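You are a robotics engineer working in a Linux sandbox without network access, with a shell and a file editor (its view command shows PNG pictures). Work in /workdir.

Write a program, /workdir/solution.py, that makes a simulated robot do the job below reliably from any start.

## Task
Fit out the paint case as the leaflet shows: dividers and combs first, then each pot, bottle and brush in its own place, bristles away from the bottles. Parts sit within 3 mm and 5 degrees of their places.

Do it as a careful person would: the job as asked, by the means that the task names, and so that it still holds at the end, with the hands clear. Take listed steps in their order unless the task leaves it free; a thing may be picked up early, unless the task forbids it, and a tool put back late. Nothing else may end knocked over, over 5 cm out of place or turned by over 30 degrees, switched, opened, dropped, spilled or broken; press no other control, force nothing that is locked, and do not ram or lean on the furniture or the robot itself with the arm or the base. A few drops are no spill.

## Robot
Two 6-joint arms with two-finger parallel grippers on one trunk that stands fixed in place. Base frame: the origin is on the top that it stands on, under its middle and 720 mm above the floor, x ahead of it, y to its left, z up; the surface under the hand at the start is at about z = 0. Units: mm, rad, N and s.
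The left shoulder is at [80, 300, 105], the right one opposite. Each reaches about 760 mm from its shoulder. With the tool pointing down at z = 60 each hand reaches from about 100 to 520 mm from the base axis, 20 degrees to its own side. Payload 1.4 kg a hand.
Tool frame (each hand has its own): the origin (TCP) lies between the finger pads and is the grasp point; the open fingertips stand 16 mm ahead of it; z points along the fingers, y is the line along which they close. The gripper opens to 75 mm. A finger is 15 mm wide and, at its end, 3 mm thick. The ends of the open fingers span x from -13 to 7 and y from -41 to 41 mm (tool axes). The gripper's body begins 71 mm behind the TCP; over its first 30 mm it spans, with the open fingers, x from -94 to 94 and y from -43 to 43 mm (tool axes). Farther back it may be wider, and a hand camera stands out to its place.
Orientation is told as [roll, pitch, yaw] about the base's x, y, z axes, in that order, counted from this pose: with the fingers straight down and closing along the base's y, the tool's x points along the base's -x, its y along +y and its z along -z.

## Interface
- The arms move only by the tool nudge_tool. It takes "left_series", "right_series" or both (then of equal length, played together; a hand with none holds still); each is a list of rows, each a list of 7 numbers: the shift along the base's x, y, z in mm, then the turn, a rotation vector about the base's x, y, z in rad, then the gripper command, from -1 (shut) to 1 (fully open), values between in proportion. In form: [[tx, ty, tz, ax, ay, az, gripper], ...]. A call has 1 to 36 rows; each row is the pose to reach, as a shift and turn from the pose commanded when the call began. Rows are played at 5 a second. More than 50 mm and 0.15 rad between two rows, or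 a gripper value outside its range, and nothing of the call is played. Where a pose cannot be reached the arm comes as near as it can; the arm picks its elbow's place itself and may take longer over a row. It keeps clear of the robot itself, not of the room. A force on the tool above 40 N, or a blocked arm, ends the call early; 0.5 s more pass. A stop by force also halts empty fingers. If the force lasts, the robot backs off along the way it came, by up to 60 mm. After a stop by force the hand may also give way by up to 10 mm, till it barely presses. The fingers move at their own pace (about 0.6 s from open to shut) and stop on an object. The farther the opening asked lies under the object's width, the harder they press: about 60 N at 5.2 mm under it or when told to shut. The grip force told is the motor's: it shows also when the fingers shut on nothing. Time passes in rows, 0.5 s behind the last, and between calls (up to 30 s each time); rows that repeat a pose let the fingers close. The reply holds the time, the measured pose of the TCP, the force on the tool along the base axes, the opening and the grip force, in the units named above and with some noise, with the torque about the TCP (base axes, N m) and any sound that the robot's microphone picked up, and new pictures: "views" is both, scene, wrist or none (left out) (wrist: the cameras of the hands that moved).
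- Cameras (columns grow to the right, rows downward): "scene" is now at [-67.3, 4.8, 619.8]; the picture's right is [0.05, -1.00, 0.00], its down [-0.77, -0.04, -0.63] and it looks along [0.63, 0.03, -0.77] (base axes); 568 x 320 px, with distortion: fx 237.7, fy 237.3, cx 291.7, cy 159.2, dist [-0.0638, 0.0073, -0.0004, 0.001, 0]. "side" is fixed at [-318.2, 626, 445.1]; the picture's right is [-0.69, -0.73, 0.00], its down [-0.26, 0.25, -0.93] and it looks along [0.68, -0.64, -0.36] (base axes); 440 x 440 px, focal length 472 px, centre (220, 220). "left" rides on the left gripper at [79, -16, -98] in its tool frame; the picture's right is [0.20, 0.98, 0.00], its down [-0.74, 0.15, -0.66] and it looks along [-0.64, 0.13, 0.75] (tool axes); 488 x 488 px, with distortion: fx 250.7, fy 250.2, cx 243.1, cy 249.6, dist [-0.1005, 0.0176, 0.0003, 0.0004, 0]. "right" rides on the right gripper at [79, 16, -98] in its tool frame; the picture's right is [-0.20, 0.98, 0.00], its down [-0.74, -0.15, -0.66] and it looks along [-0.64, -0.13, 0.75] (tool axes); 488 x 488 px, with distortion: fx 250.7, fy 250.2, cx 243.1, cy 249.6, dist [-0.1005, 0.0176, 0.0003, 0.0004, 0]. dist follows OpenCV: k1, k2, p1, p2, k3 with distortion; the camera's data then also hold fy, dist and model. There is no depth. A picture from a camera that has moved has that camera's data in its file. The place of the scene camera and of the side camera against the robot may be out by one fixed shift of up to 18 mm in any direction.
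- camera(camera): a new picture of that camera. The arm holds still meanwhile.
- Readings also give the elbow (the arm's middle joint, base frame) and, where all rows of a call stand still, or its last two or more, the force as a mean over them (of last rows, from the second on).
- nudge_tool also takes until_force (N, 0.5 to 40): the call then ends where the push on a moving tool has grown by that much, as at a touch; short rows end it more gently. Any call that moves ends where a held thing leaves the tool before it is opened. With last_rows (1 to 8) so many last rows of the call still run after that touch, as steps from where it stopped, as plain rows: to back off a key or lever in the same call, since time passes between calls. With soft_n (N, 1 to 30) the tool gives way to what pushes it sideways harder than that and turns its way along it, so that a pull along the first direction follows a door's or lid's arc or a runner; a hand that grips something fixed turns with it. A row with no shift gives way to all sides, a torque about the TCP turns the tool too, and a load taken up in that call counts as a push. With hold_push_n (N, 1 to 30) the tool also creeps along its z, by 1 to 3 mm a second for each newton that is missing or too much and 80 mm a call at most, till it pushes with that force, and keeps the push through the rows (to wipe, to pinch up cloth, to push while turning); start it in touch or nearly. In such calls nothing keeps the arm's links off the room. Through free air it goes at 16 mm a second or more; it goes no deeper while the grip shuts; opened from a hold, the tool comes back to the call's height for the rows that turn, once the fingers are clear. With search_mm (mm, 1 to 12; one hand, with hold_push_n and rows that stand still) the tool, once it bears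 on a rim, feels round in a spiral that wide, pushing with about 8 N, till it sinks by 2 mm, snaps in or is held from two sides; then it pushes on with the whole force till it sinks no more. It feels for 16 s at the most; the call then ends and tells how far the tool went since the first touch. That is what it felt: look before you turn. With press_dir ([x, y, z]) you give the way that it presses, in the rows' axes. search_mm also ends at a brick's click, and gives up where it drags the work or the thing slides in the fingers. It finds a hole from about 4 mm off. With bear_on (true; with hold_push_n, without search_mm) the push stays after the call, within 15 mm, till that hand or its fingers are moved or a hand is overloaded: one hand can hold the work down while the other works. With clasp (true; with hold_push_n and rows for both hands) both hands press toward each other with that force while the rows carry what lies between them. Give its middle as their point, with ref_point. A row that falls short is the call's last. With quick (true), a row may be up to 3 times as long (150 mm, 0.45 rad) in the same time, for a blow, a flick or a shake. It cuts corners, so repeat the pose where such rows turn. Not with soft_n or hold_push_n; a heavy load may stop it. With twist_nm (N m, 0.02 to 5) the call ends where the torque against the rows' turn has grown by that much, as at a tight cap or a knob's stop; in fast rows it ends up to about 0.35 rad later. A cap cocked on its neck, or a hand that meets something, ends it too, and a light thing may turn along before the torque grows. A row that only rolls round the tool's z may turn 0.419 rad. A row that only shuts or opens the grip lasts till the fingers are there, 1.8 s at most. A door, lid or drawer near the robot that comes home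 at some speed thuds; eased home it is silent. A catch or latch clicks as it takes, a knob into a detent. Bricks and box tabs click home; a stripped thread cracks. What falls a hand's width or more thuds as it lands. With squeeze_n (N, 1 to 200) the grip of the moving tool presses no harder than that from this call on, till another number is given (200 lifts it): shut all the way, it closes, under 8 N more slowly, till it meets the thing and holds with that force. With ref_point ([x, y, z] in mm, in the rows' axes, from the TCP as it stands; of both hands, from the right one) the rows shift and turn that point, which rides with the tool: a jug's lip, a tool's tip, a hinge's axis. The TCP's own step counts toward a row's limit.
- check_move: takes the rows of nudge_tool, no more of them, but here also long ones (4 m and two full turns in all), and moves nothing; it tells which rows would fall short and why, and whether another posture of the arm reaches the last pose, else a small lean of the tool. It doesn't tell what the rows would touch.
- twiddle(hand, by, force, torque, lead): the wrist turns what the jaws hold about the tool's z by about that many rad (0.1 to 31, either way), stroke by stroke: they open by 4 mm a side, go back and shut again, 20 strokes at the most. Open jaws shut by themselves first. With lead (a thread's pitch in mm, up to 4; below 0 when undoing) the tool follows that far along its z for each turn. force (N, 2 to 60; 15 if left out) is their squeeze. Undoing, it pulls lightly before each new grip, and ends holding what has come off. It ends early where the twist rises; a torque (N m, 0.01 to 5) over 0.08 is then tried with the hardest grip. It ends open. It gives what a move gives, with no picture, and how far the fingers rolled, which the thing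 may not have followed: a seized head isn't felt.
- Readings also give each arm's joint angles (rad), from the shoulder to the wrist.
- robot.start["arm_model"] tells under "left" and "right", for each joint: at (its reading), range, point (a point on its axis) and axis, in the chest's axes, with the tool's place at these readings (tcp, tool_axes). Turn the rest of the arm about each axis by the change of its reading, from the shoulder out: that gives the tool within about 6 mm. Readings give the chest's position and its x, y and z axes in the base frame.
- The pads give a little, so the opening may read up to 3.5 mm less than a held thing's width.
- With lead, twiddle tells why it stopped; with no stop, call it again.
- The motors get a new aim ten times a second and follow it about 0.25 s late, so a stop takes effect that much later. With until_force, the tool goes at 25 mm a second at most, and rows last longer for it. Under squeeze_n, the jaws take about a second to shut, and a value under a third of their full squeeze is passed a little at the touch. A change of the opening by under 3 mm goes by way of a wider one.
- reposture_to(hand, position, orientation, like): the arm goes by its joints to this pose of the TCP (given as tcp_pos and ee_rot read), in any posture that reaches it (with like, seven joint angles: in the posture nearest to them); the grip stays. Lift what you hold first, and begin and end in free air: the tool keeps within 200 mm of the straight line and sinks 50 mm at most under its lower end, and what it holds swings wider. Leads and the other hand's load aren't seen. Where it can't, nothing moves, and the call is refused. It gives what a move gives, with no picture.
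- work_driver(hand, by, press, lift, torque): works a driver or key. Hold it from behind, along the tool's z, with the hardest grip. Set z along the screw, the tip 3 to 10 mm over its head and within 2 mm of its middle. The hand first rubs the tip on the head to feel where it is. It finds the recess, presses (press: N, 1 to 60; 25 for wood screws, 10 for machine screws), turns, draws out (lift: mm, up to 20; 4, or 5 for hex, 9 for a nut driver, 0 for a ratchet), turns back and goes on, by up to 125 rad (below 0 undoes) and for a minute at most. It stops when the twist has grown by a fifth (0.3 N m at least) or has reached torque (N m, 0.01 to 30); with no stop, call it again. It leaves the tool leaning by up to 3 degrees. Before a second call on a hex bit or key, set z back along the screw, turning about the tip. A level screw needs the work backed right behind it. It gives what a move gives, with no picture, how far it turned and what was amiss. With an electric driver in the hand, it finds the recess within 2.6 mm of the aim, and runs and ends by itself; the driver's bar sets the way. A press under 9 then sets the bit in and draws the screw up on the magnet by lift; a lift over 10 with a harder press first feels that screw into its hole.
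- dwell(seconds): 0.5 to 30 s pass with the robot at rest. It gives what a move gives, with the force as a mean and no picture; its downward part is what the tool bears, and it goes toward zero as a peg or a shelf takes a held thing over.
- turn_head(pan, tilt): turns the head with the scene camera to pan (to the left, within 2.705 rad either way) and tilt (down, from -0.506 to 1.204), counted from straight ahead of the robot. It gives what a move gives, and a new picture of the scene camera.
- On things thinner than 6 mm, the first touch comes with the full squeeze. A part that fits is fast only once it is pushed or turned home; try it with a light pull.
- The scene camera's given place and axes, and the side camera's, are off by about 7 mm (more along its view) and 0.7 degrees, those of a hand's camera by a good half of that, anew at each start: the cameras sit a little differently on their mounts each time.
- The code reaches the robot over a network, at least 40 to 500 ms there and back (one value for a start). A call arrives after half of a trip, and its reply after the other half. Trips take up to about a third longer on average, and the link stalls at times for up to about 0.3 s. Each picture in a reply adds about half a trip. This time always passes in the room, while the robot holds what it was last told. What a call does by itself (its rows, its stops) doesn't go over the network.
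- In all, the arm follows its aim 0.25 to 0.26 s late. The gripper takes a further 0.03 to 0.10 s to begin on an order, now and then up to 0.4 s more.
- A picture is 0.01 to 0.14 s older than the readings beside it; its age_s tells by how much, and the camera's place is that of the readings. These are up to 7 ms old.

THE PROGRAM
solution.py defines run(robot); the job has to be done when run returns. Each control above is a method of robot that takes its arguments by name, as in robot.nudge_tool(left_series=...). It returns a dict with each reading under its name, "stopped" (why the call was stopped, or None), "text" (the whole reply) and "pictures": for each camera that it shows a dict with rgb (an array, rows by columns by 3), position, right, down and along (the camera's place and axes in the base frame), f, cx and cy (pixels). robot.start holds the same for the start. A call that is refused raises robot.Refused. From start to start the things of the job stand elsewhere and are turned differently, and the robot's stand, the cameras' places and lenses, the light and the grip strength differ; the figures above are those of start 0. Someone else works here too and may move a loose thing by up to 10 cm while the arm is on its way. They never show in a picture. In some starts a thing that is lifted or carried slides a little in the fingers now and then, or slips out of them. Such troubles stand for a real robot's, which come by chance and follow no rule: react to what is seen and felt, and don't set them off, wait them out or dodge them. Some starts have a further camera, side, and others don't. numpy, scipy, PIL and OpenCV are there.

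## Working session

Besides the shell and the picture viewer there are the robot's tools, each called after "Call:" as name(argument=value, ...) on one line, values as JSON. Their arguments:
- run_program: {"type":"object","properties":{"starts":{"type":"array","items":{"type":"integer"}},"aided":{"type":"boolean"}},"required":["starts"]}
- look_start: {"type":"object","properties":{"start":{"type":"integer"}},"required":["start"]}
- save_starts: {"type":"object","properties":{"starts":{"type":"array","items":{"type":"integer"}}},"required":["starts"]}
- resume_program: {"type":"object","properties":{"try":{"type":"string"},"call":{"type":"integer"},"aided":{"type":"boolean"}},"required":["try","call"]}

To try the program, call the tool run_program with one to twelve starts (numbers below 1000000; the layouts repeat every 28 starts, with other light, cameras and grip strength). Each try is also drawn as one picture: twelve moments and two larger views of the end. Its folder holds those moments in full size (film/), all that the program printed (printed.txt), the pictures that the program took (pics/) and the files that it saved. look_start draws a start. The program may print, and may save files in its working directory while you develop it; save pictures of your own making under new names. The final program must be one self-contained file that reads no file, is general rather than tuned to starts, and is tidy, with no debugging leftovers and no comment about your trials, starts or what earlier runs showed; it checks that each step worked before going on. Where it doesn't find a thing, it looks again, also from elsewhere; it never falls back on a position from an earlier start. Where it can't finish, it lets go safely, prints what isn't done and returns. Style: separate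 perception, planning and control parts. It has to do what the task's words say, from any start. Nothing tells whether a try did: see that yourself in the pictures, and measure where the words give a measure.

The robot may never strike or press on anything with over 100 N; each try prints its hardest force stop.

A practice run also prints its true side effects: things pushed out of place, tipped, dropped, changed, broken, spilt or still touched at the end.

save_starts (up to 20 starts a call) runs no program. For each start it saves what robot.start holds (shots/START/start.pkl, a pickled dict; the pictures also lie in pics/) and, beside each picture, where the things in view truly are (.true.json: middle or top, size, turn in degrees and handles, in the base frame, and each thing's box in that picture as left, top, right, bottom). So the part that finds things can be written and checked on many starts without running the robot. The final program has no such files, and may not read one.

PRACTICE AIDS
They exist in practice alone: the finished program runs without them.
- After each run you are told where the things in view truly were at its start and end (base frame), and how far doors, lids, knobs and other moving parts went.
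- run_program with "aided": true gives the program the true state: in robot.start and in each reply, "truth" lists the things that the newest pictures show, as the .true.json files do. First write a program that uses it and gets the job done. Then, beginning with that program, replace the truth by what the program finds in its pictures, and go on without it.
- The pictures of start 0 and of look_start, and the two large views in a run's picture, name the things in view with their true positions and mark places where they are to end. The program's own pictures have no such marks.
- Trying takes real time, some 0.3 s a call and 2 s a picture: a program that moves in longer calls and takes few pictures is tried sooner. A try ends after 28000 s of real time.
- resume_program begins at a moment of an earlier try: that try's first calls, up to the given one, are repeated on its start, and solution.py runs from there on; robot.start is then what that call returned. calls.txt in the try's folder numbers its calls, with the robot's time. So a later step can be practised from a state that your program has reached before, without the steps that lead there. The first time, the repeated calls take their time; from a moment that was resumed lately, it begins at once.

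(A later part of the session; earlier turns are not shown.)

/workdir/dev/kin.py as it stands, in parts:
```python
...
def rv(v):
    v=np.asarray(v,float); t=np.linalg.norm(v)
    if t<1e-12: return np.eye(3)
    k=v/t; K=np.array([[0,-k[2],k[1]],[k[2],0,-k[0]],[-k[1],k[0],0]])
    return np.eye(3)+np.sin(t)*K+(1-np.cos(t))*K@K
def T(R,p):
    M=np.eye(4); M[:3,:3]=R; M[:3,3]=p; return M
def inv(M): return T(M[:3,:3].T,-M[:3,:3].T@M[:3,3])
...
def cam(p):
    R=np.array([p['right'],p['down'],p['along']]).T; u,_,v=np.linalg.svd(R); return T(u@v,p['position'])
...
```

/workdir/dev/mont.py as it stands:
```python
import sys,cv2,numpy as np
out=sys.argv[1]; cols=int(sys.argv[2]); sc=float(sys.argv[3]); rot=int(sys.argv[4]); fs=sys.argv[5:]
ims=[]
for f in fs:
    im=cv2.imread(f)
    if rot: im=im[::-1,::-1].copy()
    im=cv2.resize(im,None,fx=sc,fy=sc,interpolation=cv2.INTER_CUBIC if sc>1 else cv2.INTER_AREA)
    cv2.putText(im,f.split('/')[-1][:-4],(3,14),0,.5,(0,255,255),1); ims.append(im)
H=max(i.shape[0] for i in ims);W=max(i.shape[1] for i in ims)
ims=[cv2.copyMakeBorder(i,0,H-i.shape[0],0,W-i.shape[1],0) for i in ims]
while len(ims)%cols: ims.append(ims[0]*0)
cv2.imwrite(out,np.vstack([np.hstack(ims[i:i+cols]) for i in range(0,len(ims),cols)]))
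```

Call:
run_program(starts=[0,12,25], aided=true)

```text
start 0: the program ran to its end; ended at 211 s after 126 calls; force stops 0; side effects: none; picture: runs/005_start0/film.png
truly, at the start (base frame, mm): wooden paint case middle [383.0, 7.0, 22.0], turned -88.0 degrees; long divider middle [189.0, 43.0, 20.0], turned -93.0 degrees; short divider middle [426.0, 330.0, 20.0], turned -84.0 degrees; short divider middle [430.0, 294.0, 20.0], turned -84.0 degrees; short divider middle [434.0, 258.0, 20.0], turned -84.0 degrees; short divider middle [438.0, 222.0, 20.0], turned -84.0 degrees; short divider middle [443.0, 187.0, 20.0], turned -84.0 degrees; brush comb middle [111.0, 72.0, 15.0], turned -2.0 degrees; brush comb middle [112.0, -105.0, 15.0], turned 3.0 degrees; red paint pot middle [178.0, -274.0, 28.0], turned -89.0 degrees; orange paint pot middle [167.0, -374.0, 28.0], turned 99.0 degrees; yellow paint pot middle [239.0, -142.0, 28.0], turned 76.0 degrees; green paint pot middle [427.0, -404.0, 28.0], turned 171.0 degrees; blue paint pot middle [126.0, -194.0, 28.0], turned 4.0 degrees; purple paint pot middle [345.0, -276.0, 28.0], turned -94.0 degrees; oil bottle middle [436.0, -216.0, 37.0], turned 24.0 degrees
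truly, at the end (base frame, mm): wooden paint case middle [383.0, 7.0, 22.0], turned -88.0 degrees; long divider middle [189.0, 43.0, 20.0], turned -93.0 degrees; short divider middle [426.0, 330.0, 20.0], turned -84.0 degrees; short divider middle [430.0, 294.0, 20.0], turned -84.0 degrees; short divider middle [434.0, 258.0, 20.0], turned -84.0 degrees; short divider middle [438.0, 222.0, 20.0], turned -84.0 degrees; short divider middle [443.0, 187.0, 20.0], turned -84.0 degrees; brush comb middle [111.0, 72.0, 15.0], turned -2.0 degrees; brush comb middle [112.0, -105.0, 15.0], turned 3.0 degrees; red paint pot middle [178.0, -274.0, 28.0], turned -89.0 degrees; orange paint pot middle [167.0, -374.0, 28.0], turned 99.0 degrees; yellow paint pot middle [239.0, -142.0, 28.0], turned 76.0 degrees; green paint pot middle [427.0, -404.0, 28.0], turned 171.0 degrees; blue paint pot middle [126.0, -194.0, 28.0], turned 4.0 degrees; purple paint pot middle [345.0, -276.0, 28.0], turned -94.0 degrees; oil bottle middle [436.0, -216.0, 37.0], turned 24.0 degrees
] [-0.2 -1.8  0.8] [-0.005  0.004  0.004] [0.9, -1.4, -0.4]
step 2 [400. 100. 106.] [399.4  98.5 106.6] [-0.6 -1.5  0.6] [-0.003  0.005  0.002] [-0.5, -0.9, 0.6]
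step 2 [400. 100. 104.] [399.5  98.5 104.3] [-0.5 -1.5  0.3] [-0.006  0.003  0.001] [0.5, -1.0, 0.8]
step 2 [400. 100. 102.] [400.   98.1 102.2] [ 0.  -1.9  0.2] [-0.006  0.003  0.001] [1.2, -1.4, -0.2]
step 2 [400. 100. 100.] [399.1  98.6 100.3] [-0.9 -1.4  0.3] [-0.003  0.005  0.003] [0.2, -0.4, -0.3]
step 2 [400. 100.  98.] [399.5  98.1  99. ] [-0.5 -1.9  1. ] [-0.005  0.004  0.003] [0.0, -0.1, -0.6]
step 2 [400. 100. 100.] [399.5  98.1  99.1] [-0.5 -1.9 -0.9] [-0.005  0.004  0.003] [0.2, 0.2, 0.4]
step 2 [400. 100. 102.] [398.4  98.7  99. ] [-1.6 -1.3 -3. ] [-0.002  0.009  0.001] [-0.4, 0.0, -0.3]
step 2 [400. 100. 104.] [398.4  99.2  99.9] [-1.6 -0.8 -4.1] [-0.002  0.009  0.002] [-0.1, 0.0, -0.1]
step 2 [400. 100. 106.] [398.5  99.2 102.3] [-1.5 -0.8 -3.7] [-0.002  0.009  0.002] [-0.7, 0.7, 0.0]
step 2 [400. 100. 108.] [398.5  99.1 104.7] [-1.5 -0.9 -3.3] [-0.002  0.009  0.002] [-0.9, -0.2, -0.2]
step 2 [400. 100. 110.] [398.5  99.1 106.4] [-1.5 -0.9 -3.6] [-0.002  0.009  0.002] [-0.2, 0.5, -1.0]
dwell [-1.3 -0.9 -3.4] [-0.002  0.009  0.002]
dwell [-1.2 -0.9 -3.3] [-0.002  0.007  0.003]
dwell [-1.1 -0.9 -3.1] [-0.002  0.007  0.003]
right 1 [ 1.882 -1.064 -0.944] [-0.007 -0.001 -0.004]
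right 2 [-0.378 -1.258  1.913] [0.012 0.002 0.002]
right 3 [-0.557  0.791  2.663] [ 0.003 -0.01  -0.003]
right 4 [ 1.102  0.696 -4.967] [-0.007  0.011 -0.   ]
right 5 [ 1.587 -0.37   1.307] [ 0.006 -0.01  -0.011]
right 6 [-2.854  1.396 -1.543] [-0.     0.011  0.011]
right 7 [ 1.299  0.121 -0.612] [-0.003  0.002 -0.008]
right 8 [-1.993  0.147  0.199] [ 0.01   0.    -0.002]
right 9 [ 0.154  0.132 -2.62 ] [-0.013  0.004  0.005]
right 10 [-3.226  1.032 -0.608] [0.004 0.002 0.007]
right 11 [1.494 0.576 3.045] [ 0.008 -0.012 -0.01 ]
right 12 [-0.464 -0.037  0.435] [ 0.002 -0.013 -0.005]
right 13 [-0.02  -0.468  2.803] [0.01  0.002 0.001]
right 14 [-0.763 -0.072  0.943] [-0.001 -0.009 -0.006]
right 15 [ 0.805  0.675 -6.331] [-0.005  0.01   0.006]
right 16 [-1.323 -0.409  1.634] [ 0.004 -0.007 -0.005]
right 17 [ 0.306  0.78  -1.675] [-0.002  0.006  0.005]
right 18 [-2.433 -0.712  2.635] [ 0.007 -0.008 -0.007]
right 19 [-0.028 -0.437  2.278] [0.011 0.003 0.006]
right 20 [ 0.871  2.401 -1.177] [-0.002 -0.003 -0.004]
right 21 [-2.375 -2.003 -0.162] [ 0.007  0.005 -0.005]
right 22 [ 0.234 -0.531  0.807] [0.005 0.002 0.008]

start 12: the program ran to its end; ended at 238 s after 126 calls; force stops 0; side effects: none; picture: runs/005_start12/film.png
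truly, at the start (base frame, mm): wooden paint case middle [371.0, 0.0, 22.0], turned -90.0 degrees; long divider middle [156.0, -43.0, 20.0], turned -93.0 degrees; short divider middle [489.0, 371.0, 20.0], turned -97.0 degrees; short divider middle [485.0, 335.0, 20.0], turned -97.0 degrees; short divider middle [481.0, 300.0, 20.0], turned -97.0 degrees; short divider middle [476.0, 264.0, 20.0], turned -97.0 degrees; short divider middle [472.0, 228.0, 20.0], turned -97.0 degrees; brush comb middle [253.0, 9.0, 15.0], turned -1.0 degrees; brush comb middle [42.0, -103.0, 15.0], turned -9.0 degrees; red paint pot middle [294.0, -347.0, 28.0], turned 163.0 degrees; orange paint pot middle [227.0, -180.0, 28.0], turned -87.0 degrees; yellow paint pot middle [208.0, -403.0, 28.0], turned 15.0 degrees; green paint pot middle [171.0, -240.0, 28.0], turned -62.0 degrees; blue paint pot middle [164.0, -328.0, 28.0], turned 153.0 degrees; purple paint pot middle [339.0, -283.0, 28.0], turned -160.0 degrees; oil bottle middle [459.0, -208.0, 37.0], turned -179.0 degrees
truly, at the end (base frame, mm): wooden paint case middle [371.0, 0.0, 22.0], turned -90.0 degrees; long divider middle [156.0, -43.0, 20.0], turned -93.0 degrees; short divider middle [489.0, 371.0, 20.0], turned -97.0 degrees; short divider middle [485.0, 335.0, 20.0], turned -97.0 degrees; short divider middle [481.0, 300.0, 20.0], turned -97.0 degrees; short divider middle [476.0, 264.0, 20.0], turned -97.0 degrees; short divider middle [472.0, 228.0, 20.0], turned -97.0 degrees; brush comb middle [253.0, 9.0, 15.0], turned -1.0 degrees; brush comb middle [42.0, -103.0, 15.0], turned -9.0 degrees; red paint pot middle [294.0, -347.0, 28.0], turned 163.0 degrees; orange paint pot middle [227.0, -180.0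, 28.0], turned -87.0 degrees; yellow paint pot middle [208.0, -403.0, 28.0], turned 15.0 degrees; green paint pot middle [171.0, -240.0, 28.0], turned -62.0 degrees; blue paint pot middle [164.0, -328.0, 28.0], turned 153.0 degrees; purple paint pot middle [339.0, -283.0, 28.0], turned -160.0 degrees; oil bottle middle [459.0, -208.0, 37.0], turned -179.0 degrees
] [-1.3 -1.  -0.5] [-0.003  0.005 -0.001] [-0.3, -0.2, -0.2]
step 2 [400. 100. 106.] [399.5  98.9 106.8] [-0.5 -1.1  0.8] [-0.005  0.003  0.001] [1.3, -1.3, 0.4]
step 2 [400. 100. 104.] [399.5  98.3 105.5] [-0.5 -1.7  1.5] [-0.005  0.002  0.001] [1.1, 0.6, 0.5]
step 2 [400. 100. 102.] [399.1  99.1 101.8] [-0.9 -0.9 -0.2] [-0.005  0.003  0.001] [1.0, 0.5, 0.4]
step 2 [400. 100. 100.] [399.5  98.5 101.3] [-0.5 -1.5  1.3] [-0.005  0.002 -0.   ] [0.8, -0.8, 0.7]
step 2 [400. 100.  98.] [399.4  98.7  99.4] [-0.6 -1.3  1.4] [-0.005  0.002 -0.   ] [-0.6, 0.2, 0.8]
step 2 [400. 100. 100.] [399.2  98.5  99.4] [-0.8 -1.5 -0.6] [-0.005  0.002 -0.   ] [0.1, 0.1, -0.1]
step 2 [400. 100. 102.] [398.6  99.1  99.4] [-1.4 -0.9 -2.6] [-0.003  0.005 -0.001] [-0.3, -0.5, -0.1]
step 2 [400. 100. 104.] [399.3  98.9 101. ] [-0.7 -1.1 -3. ] [-0.004  0.003  0.001] [-1.6, 0.5, -0.3]
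step 2 [400. 100. 106.] [399.1  99.1 103.2] [-0.9 -0.9 -2.8] [-0.004  0.003  0.001] [0.6, -0.4, 0.7]
step 2 [400. 100. 108.] [398.7  99.  104.8] [-1.3 -1.  -3.2] [-0.003  0.005 -0.001] [-0.2, 0.1, -0.2]
step 2 [400. 100. 110.] [398.6  99.6 105.9] [-1.4 -0.4 -4.1] [-0.001  0.005 -0.   ] [-0.2, -0.2, -1.0]
dwell [-1.2 -0.4 -3.9] [-0.003  0.005  0.001]
dwell [-1.1 -0.4 -3.7] [-0.003  0.005  0.001]
dwell [-1.  -0.5 -3.6] [-0.003  0.003  0.001]
right 1 [ 0.822 -3.458  1.613] [ 0.003 -0.007  0.001]
right 2 [-2.557 -1.509  3.463] [-0.    -0.003 -0.001]
right 3 [ 0.402  0.996 -4.067] [-0.003  0.01   0.   ]
right 4 [ 1.287 -2.27   0.607] [ 0.001 -0.01  -0.014]
right 5 [-2.254  2.296 -0.943] [0.003 0.01  0.006]
right 6 [ 1.499 -0.579  0.988] [-0.004 -0.004 -0.012]
right 7 [-2.193  0.047 -0.401] [0.01 0.   0.  ]
right 8 [ 0.054  0.432 -1.72 ] [-0.012  0.006  0.004]
right 9 [-2.826 -0.268 -0.208] [-0.002  0.008  0.01 ]
right 10 [3.994 0.976 3.545] [ 0.008 -0.014 -0.011]
right 11 [-0.364 -0.237 -0.065] [-0.002 -0.008 -0.007]
right 12 [ 0.08  -0.968  2.403] [ 0.012  0.001 -0.   ]
right 13 [-0.563  0.828  1.143] [-0.001 -0.006 -0.005]
right 14 [ 0.705  0.875 -7.031] [-0.008  0.013  0.001]
right 15 [-0.923 -0.309  1.934] [ 0.004 -0.013 -0.001]
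right 16 [ 1.006  1.38  -0.675] [ 0.007  0.004 -0.003]
right 17 [-1.433 -0.312  2.235] [ 0.003 -0.004 -0.   ]
right 18 [ 0.072 -0.337  3.378] [0.008 0.004 0.002]
right 19 [-1.3    0.295  3.882] [ 0.005 -0.01  -0.006]
right 20 [-3.329  3.001 -1.077] [-0.002  0.011  0.01 ]
right 21 [-1.675 -1.803 -0.162] [ 0.003  0.007 -0.006]
right 22 [-0.815  1.06   3.567] [ 0.004 -0.013  0.003]

start 25: the program ran to its end; ended at 245 s after 126 calls; force stops 0; side effects: none; picture: runs/005_start25/film.png
truly, at the start (base frame, mm): wooden paint case middle [373.0, 5.0, 22.0], turned -86.0 degrees; long divider middle [184.0, 62.0, 20.0], turned -92.0 degrees; short divider middle [415.0, 379.0, 20.0], turned -74.0 degrees; short divider middle [425.0, 344.0, 20.0], turned -74.0 degrees; short divider middle [435.0, 310.0, 20.0], turned -74.0 degrees; short divider middle [445.0, 275.0, 20.0], turned -74.0 degrees; short divider middle [455.0, 241.0, 20.0], turned -74.0 degrees; brush comb middle [243.0, 54.0, 15.0], turned -5.0 degrees; brush comb middle [229.0, -80.0, 15.0], turned 20.0 degrees; red paint pot middle [520.0, -283.0, 28.0], turned 61.0 degrees; orange paint pot middle [184.0, -186.0, 28.0], turned -31.0 degrees; yellow paint pot middle [125.0, -93.0, 28.0], turned 175.0 degrees; green paint pot middle [391.0, -345.0, 28.0], turned 102.0 degrees; blue paint pot middle [118.0, -27.0, 28.0], turned -116.0 degrees; purple paint pot middle [312.0, -239.0, 28.0], turned -174.0 degrees; oil bottle middle [203.0, -321.0, 37.0], turned -88.0 degrees
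truly, at the end (base frame, mm): wooden paint case middle [373.0, 5.0, 22.0], turned -86.0 degrees; long divider middle [184.0, 62.0, 20.0], turned -92.0 degrees; short divider middle [415.0, 379.0, 20.0], turned -74.0 degrees; short divider middle [425.0, 344.0, 20.0], turned -74.0 degrees; short divider middle [435.0, 310.0, 20.0], turned -74.0 degrees; short divider middle [445.0, 275.0, 20.0], turned -74.0 degrees; short divider middle [455.0, 241.0, 20.0], turned -74.0 degrees; brush comb middle [243.0, 54.0, 15.0], turned -5.0 degrees; brush comb middle [229.0, -80.0, 15.0], turned 20.0 degrees; red paint pot middle [520.0, -283.0, 28.0], turned 61.0 degrees; orange paint pot middle [184.0, -186.0, 28.0], turned -31.0 degrees; yellow paint pot middle [125.0, -93.0, 28.0], turned 175.0 degrees; green paint pot middle [391.0, -345.0, 28.0], turned 102.0 degrees; blue paint pot middle [118.0, -27.0, 28.0], turned -116.0 degrees; purple paint pot middle [312.0, -239.0, 28.0], turned -174.0 degrees; oil bottle middle [203.0, -321.0, 37.0], turned -88.0 degrees
108.5] [-1.  -1.9  0.5] [ 0.     0.001 -0.002] [-1.0, 0.8, 0.8]
step 2 [400. 100. 106.] [399.5  98.4 107.7] [-0.5 -1.6  1.7] [-0.002  0.001 -0.001] [1.1, -0.4, -0.4]
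step 2 [400. 100. 104.] [399.5  98.3 105.9] [-0.5 -1.7  1.9] [-0.002  0.001 -0.001] [0.0, -1.1, 0.1]
step 2 [400. 100. 102.] [400.   97.8 104.6] [ 0.  -2.2  2.6] [-0.004 -0.    -0.001] [0.9, -0.1, 0.3]
step 2 [400. 100. 100.] [399.8  98.2 101.5] [-0.2 -1.8  1.5] [-0.002 -0.    -0.001] [0.1, -0.6, 1.0]
step 2 [400. 100.  98.] [399.3  98.4  99.1] [-0.7 -1.6  1.1] [-0.002  0.001 -0.001] [1.0, 0.0, 0.6]
step 2 [400. 100. 100.] [399.2  98.4  99.2] [-0.8 -1.6 -0.8] [ 0.     0.001 -0.002] [-0.2, -0.2, 0.1]
step 2 [400. 100. 102.] [398.7  98.7  99.8] [-1.3 -1.3 -2.2] [ 0.     0.005 -0.002] [-0.5, 1.0, -1.0]
step 2 [400. 100. 104.] [398.7  98.5 100.8] [-1.3 -1.5 -3.2] [ 0.002  0.005 -0.001] [-0.2, 0.8, -1.1]
step 2 [400. 100. 106.] [398.7  98.9 103.6] [-1.3 -1.1 -2.4] [ 0.     0.003 -0.001] [-0.4, 0.2, -0.7]
step 2 [400. 100. 108.] [398.6  98.7 105.6] [-1.4 -1.3 -2.4] [ 0.002  0.005 -0.001] [-1.0, -0.2, -1.2]
step 2 [400. 100. 110.] [398.9  99.  106.8] [-1.1 -1.  -3.2] [ 0.002  0.005 -0.001] [-0.9, 0.4, -0.5]
dwell [-0.9 -1.  -3. ] [ 0.     0.005 -0.002]
dwell [-0.8 -1.  -2.9] [ 0.     0.004 -0.002]
dwell [-0.7 -1.  -2.7] [ 0.     0.004 -0.   ]
right 1 [ 1.582 -0.464 -0.444] [-0.008  0.004 -0.002]
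right 2 [-0.778 -2.258  0.713] [0.005 0.    0.001]
right 3 [-0.457  0.291  1.463] [ 0.    -0.008  0.001]
right 4 [ 1.502  0.296 -3.267] [-0.002  0.008 -0.002]
right 5 [ 1.987 -1.17   1.207] [ 0.003 -0.007 -0.013]
right 6 [-1.954  1.496 -0.443] [0.003 0.004 0.008]
right 7 [ 0.899 -0.379  0.988] [-0.003 -0.002 -0.012]
right 8 [-2.193  0.747  0.299] [ 0.008 -0.     0.003]
right 9 [ 1.054  0.732 -2.52 ] [-0.011  0.001  0.005]
right 10 [-2.826 -0.468 -0.008] [0.001 0.004 0.012]
right 11 [ 1.894 -0.324  2.045] [ 0.002 -0.008 -0.006]
right 12 [-1.464  0.563  0.235] [-0.    -0.008 -0.005]
right 13 [-0.62  -0.968  2.503] [0.009 0.001 0.005]
right 14 [-0.963  0.628  0.943] [-0.002 -0.006 -0.002]
right 15 [ 1.505  0.175 -5.631] [-0.005  0.009  0.004]
right 16 [-1.623 -1.509  0.334] [-0.001 -0.004 -0.001]
right 17 [ 1.506  1.68  -0.575] [0.006 0.    0.002]
right 18 [-1.533 -0.412  3.035] [ 0.003 -0.002 -0.004]
right 19 [ 0.472 -1.737  3.578] [ 0.007 -0.     0.003]
right 20 [1.371 1.401 0.923] [ 0.001 -0.005 -0.006]
right 21 [-1.775 -4.203 -0.862] [-0.001  0.005 -0.006]
right 22 [-0.666 -1.831  0.807] [0.005 0.002 0.002]
```

```bash
cd /workdir; ls runs; cat runs/005_start0/printed.txt | cut -c1-130 | sed -n 1,100p
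```

```text
002_start1
004_start0
005_start0
005_start12
005_start25
left 1 [-0.21   1.898  0.667] [-0.001 -0.003 -0.001]
left 2 [1.191 1.876 1.733] [ 0.001 -0.007  0.01 ]
left 3 [ 0.446 -3.454 -2.656] [-0.004  0.004 -0.006]
left 4 [-0.131 -0.39  -1.647] [0.005 0.013 0.003]
left 5 [-0.588  1.84   2.742] [-0.011  0.002 -0.001]
left 6 [-1.302 -0.498  1.04 ] [-0.    -0.003  0.005]
left 7 [ 3.14  -1.214 -2.428] [ 0.007 -0.008 -0.004]
left 8 [-0.507  1.805 -0.434] [-0.006  0.003 -0.008]
left 9 [-0.344 -0.87   1.978] [-0.003 -0.011  0.006]
left 10 [-1.642  0.892  3.001] [-0.006 -0.002 -0.005]
left 11 [ 1.892 -1.631 -2.318] [0.009 0.    0.006]
left 12 [1.063 1.422 1.733] [ 0.004 -0.006  0.001]
left 13 [ 0.469 -0.419 -1.301] [ 0.005  0.009 -0.003]
left 14 [-0.694  0.803  1.378] [-0.013  0.005  0.006]
left 15 [ 0.495 -1.808 -0.264] [0.007 0.004 0.003]
left 16 [-0.754  0.663  4.262] [-0.005  0.005 -0.006]
left 17 [-0.997  0.286  2.458] [ 0.006 -0.009 -0.006]
left 18 [ 0.342 -1.074 -2.019] [-0.003  0.012  0.007]
left 19 [-2.096  1.048  1.136] [-0.003  0.006 -0.006]
left 20 [-0.015  0.981  0.554] [ 0.001 -0.004  0.004]
left 21 [ 2.014 -1.73  -0.701] [-0.006  0.003 -0.003]
left 22 [1.66  0.233 2.28 ] [-0.004 -0.007  0.013]
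step 0 [401. 100. 110.] [398.9 100.9 111.1] [-2.1  0.9  1.1] [-0.005  0.005 -0.001] [-0.6, -0.1, -0.9]
step 0 [402. 100. 110.] [399.4 100.9 110.8] [-2.6  0.9  0.8] [-0.005  0.005 -0.001] [-0.3, 0.6, -0.1]
step 0 [403. 100. 110.] [400.1 100.7 110.9] [-2.9  0.7  0.9] [-0.005  0.003 -0.001] [-1.1, 0.7, -1.0]
step 0 [404. 100. 110.] [401.2 100.8 110.7] [-2.8  0.8  0.7] [-0.005  0.003  0.001] [-1.7, 0.9, 0.0]
step 0 [405. 100. 110.] [402.5 100.1 110.6] [-2.5  0.1  0.6] [-0.007  0.001 -0.   ] [-1.1, 0.4, 0.4]
step 0 [406. 100. 110.] [404.4  99.3 111. ] [-1.6 -0.7  1. ] [-0.007 -0.     0.001] [-0.5, 0.1, -0.2]
step 0 [405. 100. 110.] [404.3  99.1 111.2] [-0.7 -0.9  1.2] [-0.009 -0.     0.   ] [0.9, -0.4, 0.0]
step 0 [404. 100. 110.] [404.2  99.  111.2] [ 0.2 -1.   1.2] [-0.009 -0.    -0.001] [0.2, -0.1, 0.1]
step 0 [403. 100. 110.] [403.9  98.8 111.2] [ 0.9 -1.2  1.2] [-0.009 -0.    -0.001] [0.5, -0.3, 0.2]
step 0 [402. 100. 110.] [403.4  98.6 110.9] [ 1.4 -1.4  0.9] [-0.007  0.    -0.002] [0.7, 0.8, -0.3]
step 0 [401. 100. 110.] [400.8  99.7 107.8] [-0.2 -0.3 -2.2] [-0.002  0.011 -0.003] [0.0, -0.5, 0.2]
step 0 [400. 100. 110.] [400.6  99.5 107.9] [ 0.6 -0.5 -2.1] [-0.002  0.011 -0.003] [0.4, -0.5, 0.3]
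step 0 [399. 100. 110.] [399.6  99.3 106.6] [ 0.6 -0.7 -3.4] [ 0.     0.012 -0.002] [0.9, -0.5, 0.7]
step 0 [398. 100. 110.] [398.7  99.6 106.9] [ 0.7 -0.4 -3.1] [ 0.     0.012 -0.002] [0.9, -0.1, 0.6]
step 0 [397. 100. 110.] [398.2  99.3 107.1] [ 1.2 -0.7 -2.9] [ 0.     0.012 -0.002] [1.1, -0.2, 0.7]
step 0 [396. 100. 110.] [396.5  99.3 107.1] [ 0.5 -0.7 -2.9] [ 0.     0.014 -0.002] [0.9, -0.3, 0.1]
step 0 [395. 100. 110.] [395.1  99.9 106.8] [ 0.1 -0.1 -3.2] [ 0.     0.014 -0.002] [1.1, -0.7, 0.3]
step 0 [394. 100. 110.] [394.4  99.7 106.7] [ 0.4 -0.3 -3.3] [ 0.     0.016 -0.002] [2.1, -1.2, 1.4]
step 0 [395. 100. 110.] [394.5  99.9 106.6] [-0.5 -0.1 -3.4] [ 0.     0.016 -0.002] [0.8, -0.4, -0.9]
step 0 [396. 100. 110.] [394.7 100.2 106.6] [-1.3  0.2 -3.4] [ 0.     0.016 -0.002] [0.2, -0.9, 0.0]
step 0 [397. 100. 110.] [394.7 100.2 106.6] [-2.3  0.2 -3.4] [ 0.     0.016 -0.002] [0.7, -0.1, -0.1]
step 0 [398. 100. 110.] [394.8 100.1 106.7] [-3.2  0.1 -3.3] [ 0.     0.014 -0.002] [-1.1, -0.2, -0.1]
step 0 [399. 100. 110.] [396.1  99.7 107.9] [-2.9 -0.3 -2.1] [-0.002  0.01  -0.001] [-0.4, 0.1, -0.7]
step 0 [400. 100. 110.] [397.5  99.8 109.3] [-2.5 -0.2 -0.7] [-0.005  0.007  0.001] [-1.1, 0.1, 1.4]
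step 1 [400. 101. 110.] [397.6  99.8 109.3] [-2.4 -1.2 -0.7] [-0.005  0.007  0.001] [-0.1, 0.1, -0.2]
step 1 [400. 102. 110.] [397.9 100.6 109.6] [-2.1 -1.4 -0.4] [-0.005  0.005  0.003] [-0.4, 0.1, -0.4]
step 1 [400. 103. 110.] [398.1 101.  109.7] [-1.9 -2.  -0.3] [-0.003  0.005  0.003] [-0.4, -0.6, 0.7]
step 1 [400. 104. 110.] [398.4 101.2 109.6] [-1.6 -2.8 -0.4] [-0.003  0.005  0.003] [-0.5, 0.0, 0.4]
step 1 [400. 105. 110.] [399.1 102.9 109.6] [-0.9 -2.1 -0.4] [-0.004  0.005  0.004] [0.4, 0.1, 0.7]
step 1 [400. 106. 110.] [399.9 103.9 109.2] [-0.1 -2.1 -0.8] [-0.004  0.005  0.002] [0.8, -1.1, 1.0]
step 1 [400. 105. 110.] [399.7 103.6 109.2] [-0.3 -1.4 -0.8] [-0.002  0.005  0.002] [0.5, 0.3, -0.6]
step 1 [400. 104. 110.] [399.5 103.  109.2] [-0.5 -1.  -0.8] [-0.002  0.005  0.001] [0.0, -0.1, 0.3]
step 1 [400. 103. 110.] [399.3 102.6 109.2] [-0.7 -0.4 -0.8] [-0.002  0.005  0.001] [-0.1, 0.8, 0.3]
step 1 [400. 102. 110.] [398.8 102.  109.3] [-1.2  0.  -0.7] [-0.002  0.005 -0.001] [-1.1, 0.4, -2.1]
step 1 [400. 101. 110.] [399.2 101.4 110. ] [-0.8  0.4  0. ] [-0.004  0.003 -0.001] [-1.4, 0.9, -0.9]
step 1 [400. 100. 110.] [399.2 101.4 110.1] [-0.8  1.4  0.1] [-0.004  0.003 -0.001] [-1.4, 0.7, -0.5]
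step 1 [400.  99. 110.] [398.5  99.9 110.3] [-1.5  0.9  0.3] [-0.005  0.002 -0.001] [-0.1, 0.2, 0.5]
step 1 [400.  98. 110.] [399.   99.1 111.1] [-1.   1.1  1.1] [-0.007  0.    -0.002] [-0.1, 1.3, -0.2]
step 1 [400.  97. 110.] [399.5  97.9 111. ] [-0.5  0.9  1. ] [-0.007  0.    -0.002] [-1.3, 0.5, -1.2]
step 1 [400.  96. 110.] [399.1  96.4 110.8] [-0.9  0.4  0.8] [-0.009  0.    -0.003] [-1.5, 0.5, -0.5]
step 1 [400.  95. 110.] [399.6  95.1 111.1] [-0.4  0.1  1.1] [-0.009  0.    -0.003] [-0.7, 0.2, -0.9]
step 1 [400.  94. 110.] [399.3  94.5 111.2] [-0.7  0.5  1.2] [-0.009  0.    -0.003] [-0.3, 0.0, -0.6]
step 1 [400.  95. 110.] [399.3  94.4 111.3] [-0.7 -0.6  1.3] [-0.009  0.    -0.003] [-1.1, 0.6, 0.1]
step 1 [400.  96. 110.] [399.5  95.  111.3] [-0.5 -1.   1.3] [-0.009 -0.    -0.001] [-0.4, -0.1, 0.2]
step 1 [400.  97. 110.] [399.7  95.3 111.3] [-0.3 -1.7  1.3] [-0.009 -0.    -0.001] [-0.1, 0.9, 0.7]
step 1 [400.  98. 110.] [400.   96.  111.1] [ 0.  -2.   1.1] [-0.009 -0.     0.001] [0.0, -0.3, 0.6]
step 1 [400.  99. 110.] [400.1  96.3 111.1] [ 0.1 -2.7  1.1] [-0.009 -0.     0.001] [-0.3, -0.5, 1.2]
step 1 [400. 100. 110.] [400.1  96.4 111.1] [ 0.1 -3.6  1.1] [-0.009 -0.     0.002] [0.2, -0.3, 1.1]
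step 2 [400. 100. 112.] [400.2  97.6 111.2] [ 0.2 -2.4 -0.8] [-0.007  0.001  0.003] [0.0, -0.7, 0.0]
step 2 [400. 100. 114.] [398.7  98.5 111.1] [-1.3 -1.5 -2.9] [-0.002  0.009  0.003] [0.5, 0.3, -0.7]
step 2 [400. 100. 116.] [397.5  99.1 111.8] [-2.5 -0.9 -4.2] [-0.     0.012  0.002] [-0.4, 0.7, 0.1]
step 2 [400. 100. 118.] [397.8  99.  113.4] [-2.2 -1.  -4.6] [-0.     0.012  0.004] [0.0, 0.9, -0.2]
step 2 [400. 100. 120.] [398.   98.9 116.4] [-2.  -1.1 -3.6] [-0.002  0.01   0.003] [0.1, 0.0, -1.0]
step 2 [400. 100. 122.] [398.7  98.8 119.2] [-1.3 -1.2 -2.8] [-0.003  0.007  0.002] [-0.7, 0.2, -0.1]
step 2 [400. 100. 120.] [398.7  98.8 119.2] [-1.3 -1.2 -0.8] [-0.003  0.007  0.002] [-0.5, 0.6, -0.1]
step 2 [400. 100. 118.] [399.6  98.  119.2] [-0.4 -2.   1.2] [-0.005  0.003  0.004] [-0.5, -0.3, 0.7]
step 2 [400. 100. 116.] [399.4  98.2 116.9] [-0.6 -1.8  0.9] [-0.005  0.003  0.004] [0.4, -0.1, -0.6]
step 2 [400. 100. 114.] [399.7  98.2 114.8] [-0.3 -1.8  0.8] [-0.005  0.003  0.004] [1.3, -0.5, -0.1]
step 2 [400. 100. 112.] [398.9  98.6 111.6] [-1.1 -1.4 -0.4] [-0.003  0.007  0.002] [0.5, 0.0, 0.8]
step 2 [400. 100. 110.] [399.1  98.2 110.8] [-0.9 -1.8  0.8] [-0.003  0.005  0.002] [0.5, 0.3, 1.3]
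step 2 [400. 100. 108.] [399.8  98.2 108.8] [-0.2 -1.8  0.8] [-0.005  0.004  0.004] [0.9, -1.4, -0.4]
step 2 [400. 100. 106.] [399.4  98.5 106.6] [-0.6 -1.5  0.6] [-0.003  0.005  0.002] [-0.5, -0.9, 0.6]
step 2 [400. 100. 104.] [399.5  98.5 104.3] [-0.5 -1.5  0.3] [-0.006  0.003  0.001] [0.5, -1.0, 0.8]
step 2 [400. 100. 102.] [400.   98.1 102.2] [ 0.  -1.9  0.2] [-0.006  0.003  0.001] [1.2, -1.4, -0.2]
step 2 [400. 100. 100.] [399.1  98.6 100.3] [-0.9 -1.4  0.3] [-0.003  0.005  0.003] [0.2, -0.4, -0.3]
step 2 [400. 100.  98.] [399.5  98.1  99. ] [-0.5 -1.9  1. ] [-0.005  0.004  0.003] [0.0, -0.1, -0.6]
step 2 [400. 100. 100.] [399.5  98.1  99.1] [-0.5 -1.9 -0.9] [-0.005  0.004  0.003] [0.2, 0.2, 0.4]
step 2 [400. 100. 102.] [398.4  98.7  99. ] [-1.6 -1.3 -3. ] [-0.002  0.009  0.001] [-0.4, 0.0, -0.3]
step 2 [400. 100. 104.] [398.4  99.2  99.9] [-1.6 -0.8 -4.1] [-0.002  0.009  0.002] [-0.1, 0.0, -0.1]
step 2 [400. 100. 106.] [398.5  99.2 102.3] [-1.5 -0.8 -3.7] [-0.002  0.009  0.002] [-0.7, 0.7, 0.0]
step 2 [400. 100. 108.] [398.5  99.1 104.7] [-1.5 -0.9 -3.3] [-0.002  0.009  0.002] [-0.9, -0.2, -0.2]
step 2 [400. 100. 110.] [398.5  99.1 106.4] [-1.5 -0.9 -3.6] [-0.002  0.009  0.002] [-0.2, 0.5, -1.0]
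dwell [-1.3 -0.9 -3.4] [-0.002  0.009  0.002]
dwell [-1.2 -0.9 -3.3] [-0.002  0.007  0.003]
dwell [-1.1 -0.9 -3.1] [-0.002  0.007  0.003]
right 1 [ 1.882 -1.064 -0.944] [-0.007 -0.001 -0.004]
right 2 [-0.378 -1.258  1.913] [0.012 0.002 0.002]
right 3 [-0.557  0.791  2.663] [ 0.003 -0.01  -0.003]
```

```bash
cd /workdir; python3 dev/mont.py v/a.png 4 0.95 1 $(ls runs/005_start0/pics/*right.png | sed -n 2,13p)
```

```text
(no output)
```

View /workdir/v/a.png

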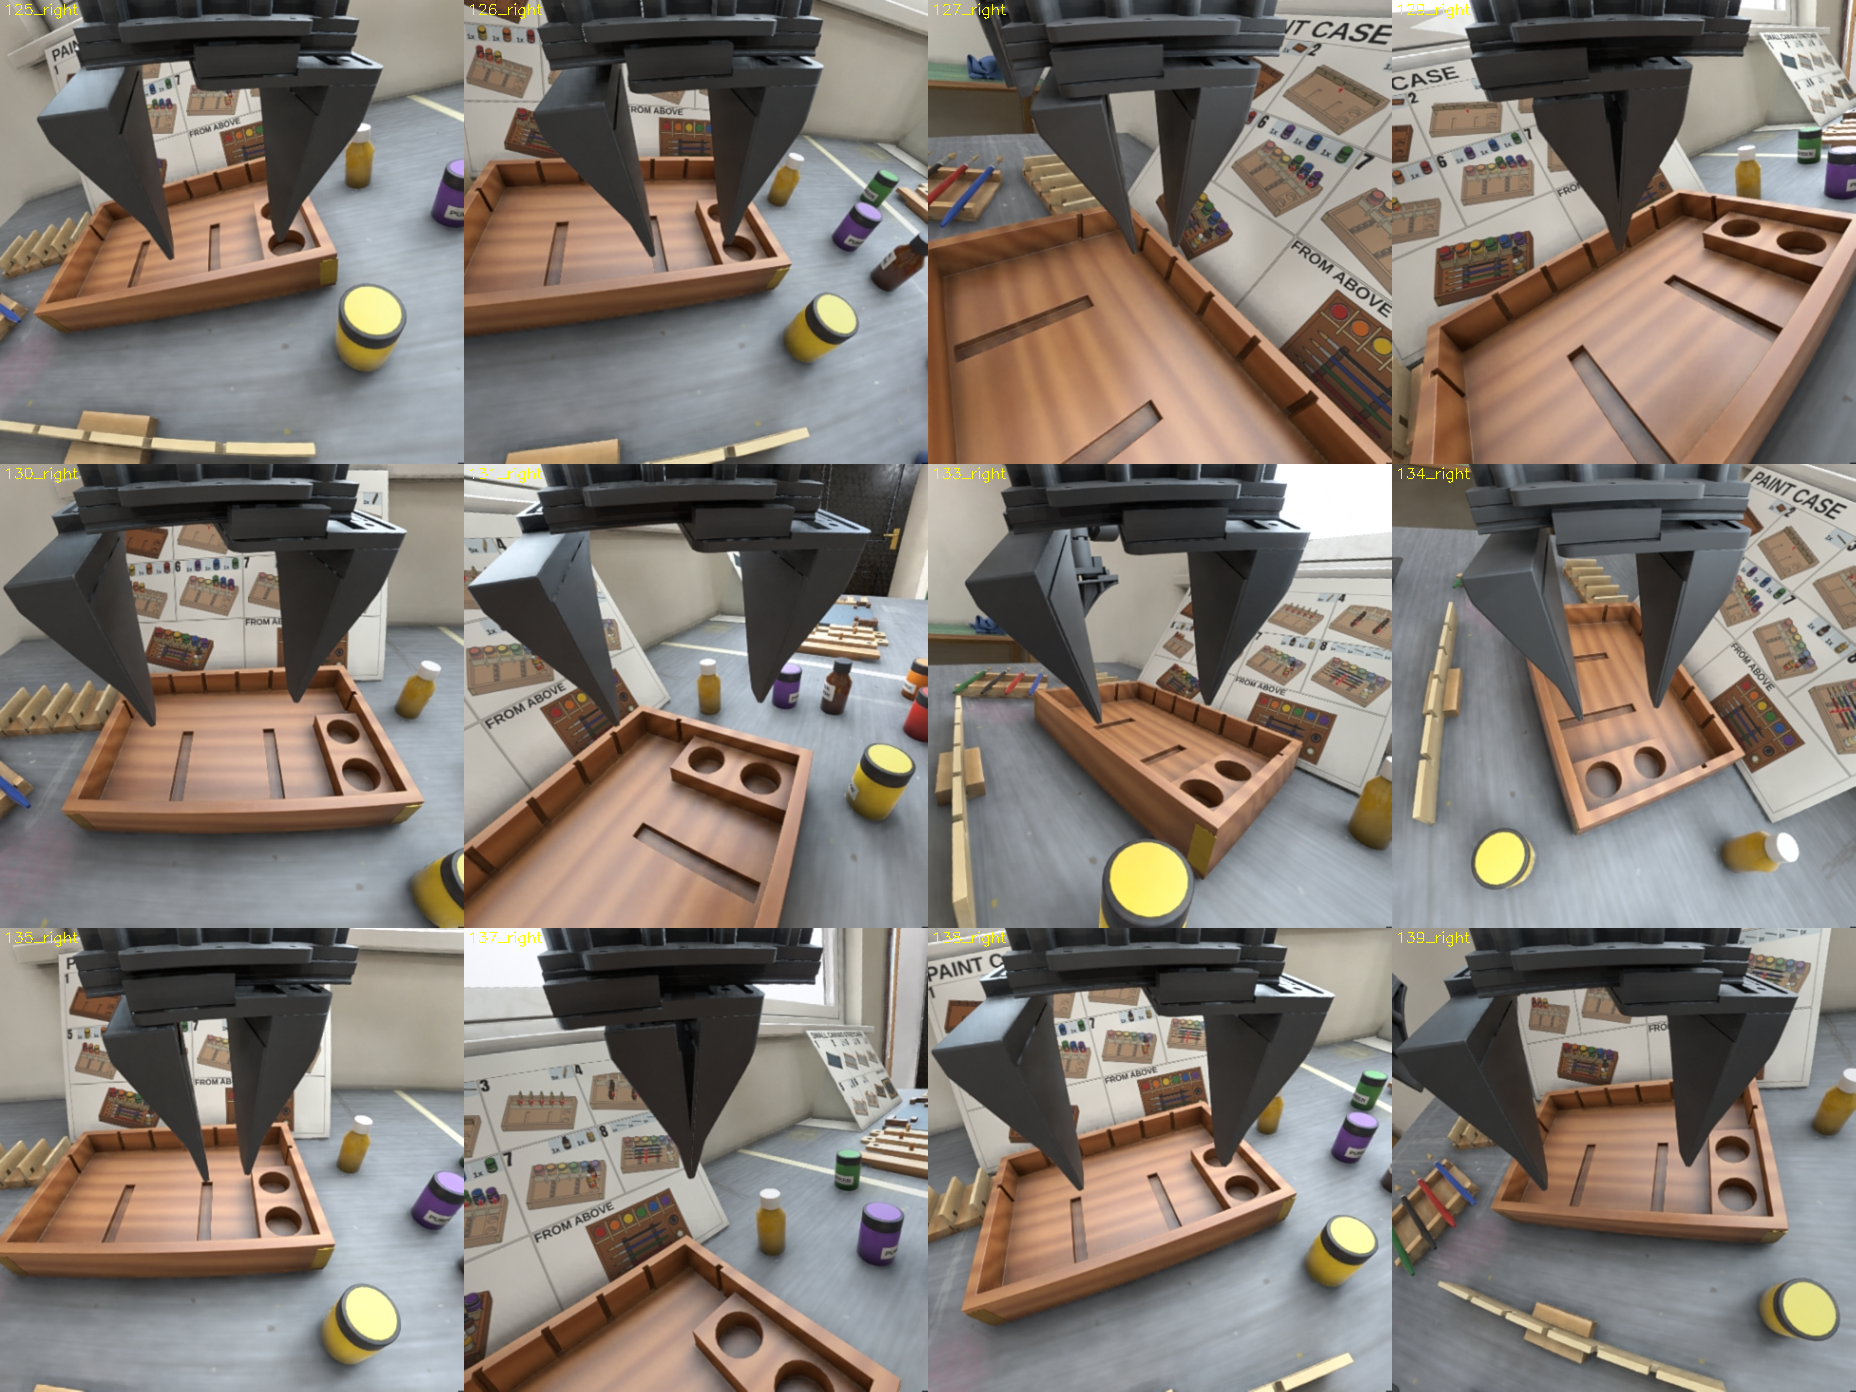

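```bash
cd /workdir; cat > dev/zoom.py <<'E'
import sys,cv2,numpy as np
def zoom(im,x0,y0,x1,y1,sc,gamma=1.0,step=20):
    z=cv2.resize(im[y0:y1,x0:x1],None,fx=sc,fy=sc,interpolation=cv2.INTER_CUBIC)
    z=(255*(z/255.)**gamma).astype(np.uint8)
    for x in range((x0//step+1)*step,x1,step):
        X=int((x-x0+.5)*sc); cv2.line(z,(X,0),(X,8),(0,255,255)); cv2.putText(z,str(x),(X-12,20),0,.4,(0,255,255))
    for y in range((y0//step+1)*step,y1,step):
        Y=int((y-y0+.5)*sc); cv2.line(z,(0,Y),(8,Y),(0,255,255)); cv2.putText(z,str(y),(10,Y+4),0,.4,(0,255,255))
    return z
if __name__=='__main__':
    a=sys.argv; cv2.imwrite(a[1],zoom(cv2.imread(a[2]),*map(int,a[3:7]),float(a[7]),float(a[8]) if len(a)>8 else 1))
E
python3 dev/zoom.py v/a.png runs/005_start0/pics/130_right.png 30 90 430 290 4
```

```text
(no output)
```

View /workdir/v/a.png

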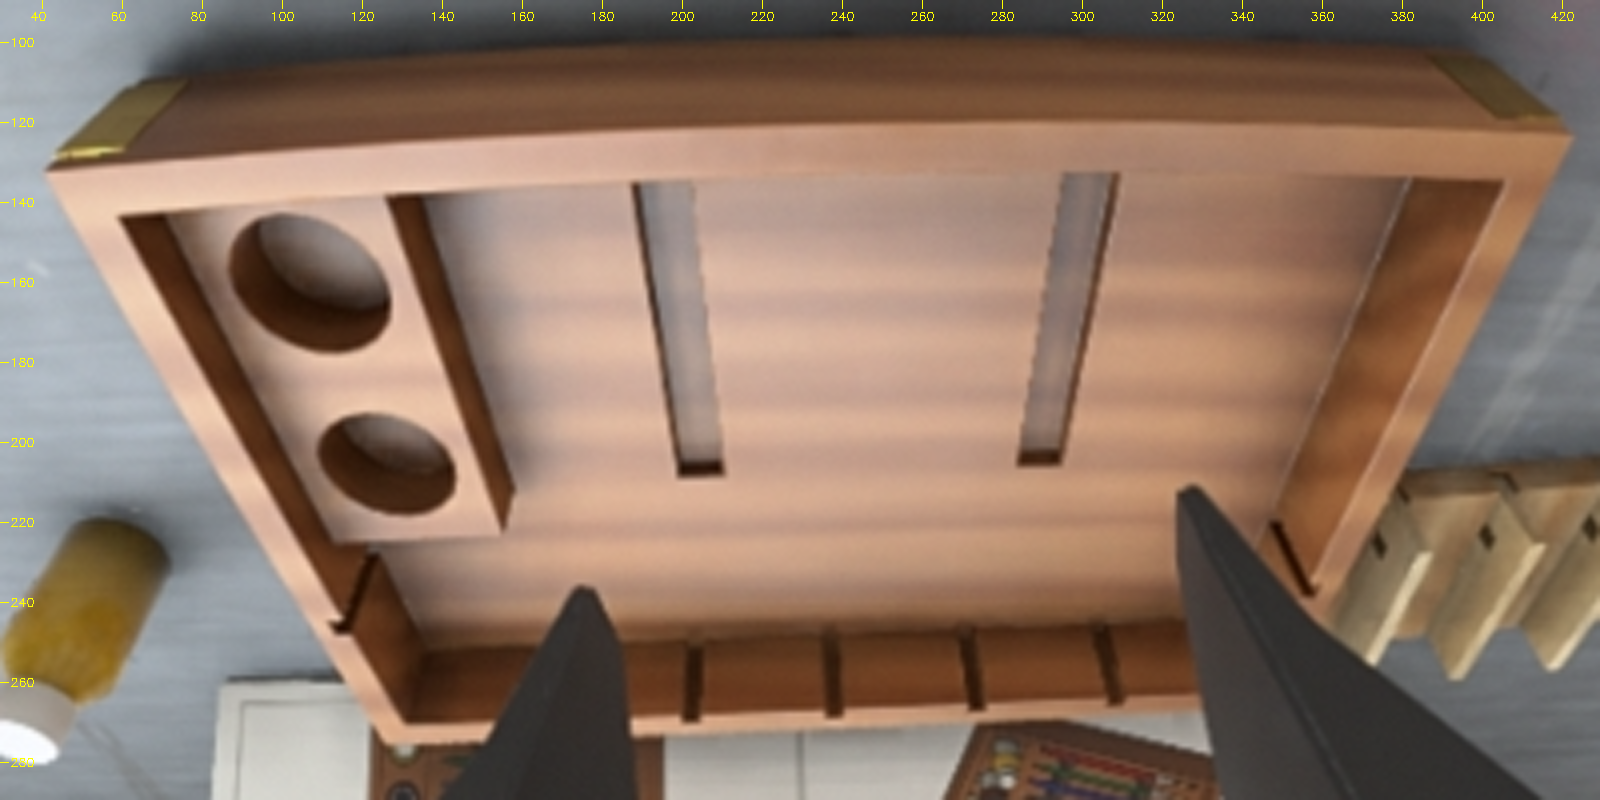

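```bash
cd /workdir; python3 - <<'E'
import sys; sys.path.insert(0,'dev')
from kin import *
import json,cv2
from scipy.optimize import least_squares
np.set_printoptions(precision=2,suppress=True,linewidth=200)
p=json.load(open('runs/005_start0/pics/130_right.json'))
K=np.array([[p['f'],0,p['cx']],[0,p['fy'],p['cy']],[0,0,1]]); D=np.array(p['dist'])
z=lambda x,y:np.array([x/4+30-.5,y/4+90-.5])
def ray(x,y):
    u=cv2.undistortPoints(z(x,y).reshape(1,1,2),K,D)[0,0]; return np.array([*u,1])
C0=inv(T(rv([0,0,np.radians(2)]),[383,7,0]))@cam(p)
def back(C,x,y,h):
    d=C[:3,:3]@ray(x,y); return C[:3,3]+d*(h-C[2,3])/d[2]
obs=[((46,171),(-95,-145,44)),((1573,136),(-95,145,44)),((385,745),(95,-145,44))]
def mk(v): return T(rv(v[3:])@C0[:3,:3],C0[:3,3]+v[:3])
r=least_squares(lambda v:np.concatenate([back(mk(v),*a,b[2])[:2]-b[:2] for a,b in obs]+[v[:3]*.01]),np.zeros(6)); print(r.x*[1,1,1,57,57,57]); C=mk(r.x)
for n,a in dict(inFR=(119,217),inFL=(1504,180),inBR=(403,723),slotR=(329,624),slotR2=(335,633),slotR3=(348,632),slotL=(1310,596),s1=(683,722),s1b=(700,722),s2=(827,718),s3=(970,712),s4=(1110,705)).items(): print(n,back(C,*a,44))
for h in (8,10,12,14):
  print(h,[(n,back(C,*a,h)[:2]) for n,a in dict(flBR=(425,651),g1=(677,476),g1b=(725,475),g2=(1017,467),g2b=(1062,465),blk=(514,490),slL=(1275,521)).items()])
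for h in (22,26,30):
  print(h,[(n,back(C,*a,h)[:2]) for n,a in dict(b1=(333,542),b2=(503,533),h1l=(229,270),h1r=(392,300),h1t=(290,213),h1b=(330,353),h2l=(318,455),h2r=(457,478),h2t=(370,413),h2b=(405,515)).items()])
E
```

```text
[17.55 20.57 -7.92 -7.12  4.42 -2.49]
inFR [ -84.43 -134.31   44.  ]
inFL [-86.4  135.44  44.  ]
inBR [  82.78 -134.05   44.  ]
slotR [  36.64 -139.06   44.  ]
slotR2 [  40.44 -138.85   44.  ]
slotR3 [  39.99 -134.6    44.  ]
slotL [ 23.66 130.38  44.  ]
s1 [ 79.93 -42.66  44.  ]
s1b [ 79.81 -37.36  44.  ]
s2 [77.06  1.69 44.  ]
s3 [73.46 44.37 44.  ]
s4 [69.63 85.18 44.  ]
8 [('flBR', array([  88.83, -140.86])), ('g1', array([ 13.35, -39.4 ])), ('g1b', array([ 13.1 , -25.71])), ('g2', array([10.39, 55.35])), ('g2b', array([ 9.62, 67.59])), ('blk', array([ 17.89, -88.23])), ('slL', array([ 29.19, 131.6 ]))]
10 [('flBR', array([  86.56, -139.36])), ('g1', array([ 11.76, -38.83])), ('g1b', array([ 11.52, -25.26])), ('g2', array([ 8.83, 55.07])), ('g2b', array([ 8.07, 67.2 ])), ('blk', array([ 16.26, -87.21])), ('slL', array([ 27.46, 130.63]))]
12 [('flBR', array([  84.29, -137.86])), ('g1', array([ 10.17, -38.25])), ('g1b', array([  9.93, -24.8 ])), ('g2', array([ 7.27, 54.78])), ('g2b', array([ 6.52, 66.81])), ('blk', array([ 14.63, -86.19])), ('slL', array([ 25.73, 129.66]))]
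14 [('flBR', array([  82.02, -136.37])), ('g1', array([  8.59, -37.67])), ('g1b', array([  8.35, -24.35])), ('g2', array([ 5.71, 54.5 ])), ('g2b', array([ 4.97, 66.41])), ('blk', array([ 13.01, -85.17])), ('slL', array([ 24.  , 128.68]))]
22 [('b1', array([  25.02, -141.84])), ('b2', array([ 22.06, -88.75])), ('h1l', array([ -60.7 , -132.29])), ('h1r', array([-51.03, -94.95])), ('h1t', array([ -73.33, -111.17])), ('h1b', array([ -37.54, -116.19])), ('h2l', array([  -6.55, -132.74])), ('h2r', array([  2.11, -95.92])), ('h2t', array([ -19.56, -112.57])), ('h2b', array([  15.01, -115.61]))]
26 [('b1', array([  21.41, -138.62])), ('b2', array([ 18.5 , -86.56])), ('h1l', array([ -62.66, -129.26])), ('h1r', array([-53.16, -92.64])), ('h1t', array([ -75.04, -108.54])), ('h1b', array([ -39.94, -113.47])), ('h2l', array([  -9.55, -129.7 ])), ('h2r', array([ -1.06, -93.59])), ('h2t', array([ -22.31, -109.92])), ('h2b', array([  11.6, -112.9]))]
30 [('b1', array([  17.8 , -135.41])), ('b2', array([ 14.95, -84.38])), ('h1l', array([ -64.61, -126.23])), ('h1r', array([-55.3 , -90.34])), ('h1t', array([ -76.75, -105.92])), ('h1b', array([ -42.34, -110.75])), ('h2l', array([ -12.55, -126.66])), ('h2r', array([ -4.23, -91.27])), ('h2t', array([ -25.06, -107.27])), ('h2b', array([   8.18, -110.19]))]
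```

```bash
cd /workdir; python3 - <<'E'
import sys; sys.path.insert(0,'dev')
from zoom import *
import pickle
L=pickle.load(open('runs/005_start0/log.pkl','rb'))
P=[(r['left_width'],r['pictures']['left']['rgb']) for t,r in L[1:] if 'left' in r['pictures']]
print([w for w,_ in P])
out=[]
for w0 in (75,19):
    im=np.median([i[...,::-1] for w,i in P if abs(w-w0)<2],0).astype(np.uint8)
    out.append(zoom(im,0,190,488,488,3,0.55))
cv2.imwrite('v/a.png',np.vstack(out))
E
```

```text
[56.0, 38.1, 18.8, 0.0, 74.8, 74.8, 55.8, 38.2, 18.7, 0.3, 74.7, 74.7, 56.0, 38.1, 19.0, 0.3, 75.0, 75.0, 55.7, 38.0, 18.7, 0.0]
```

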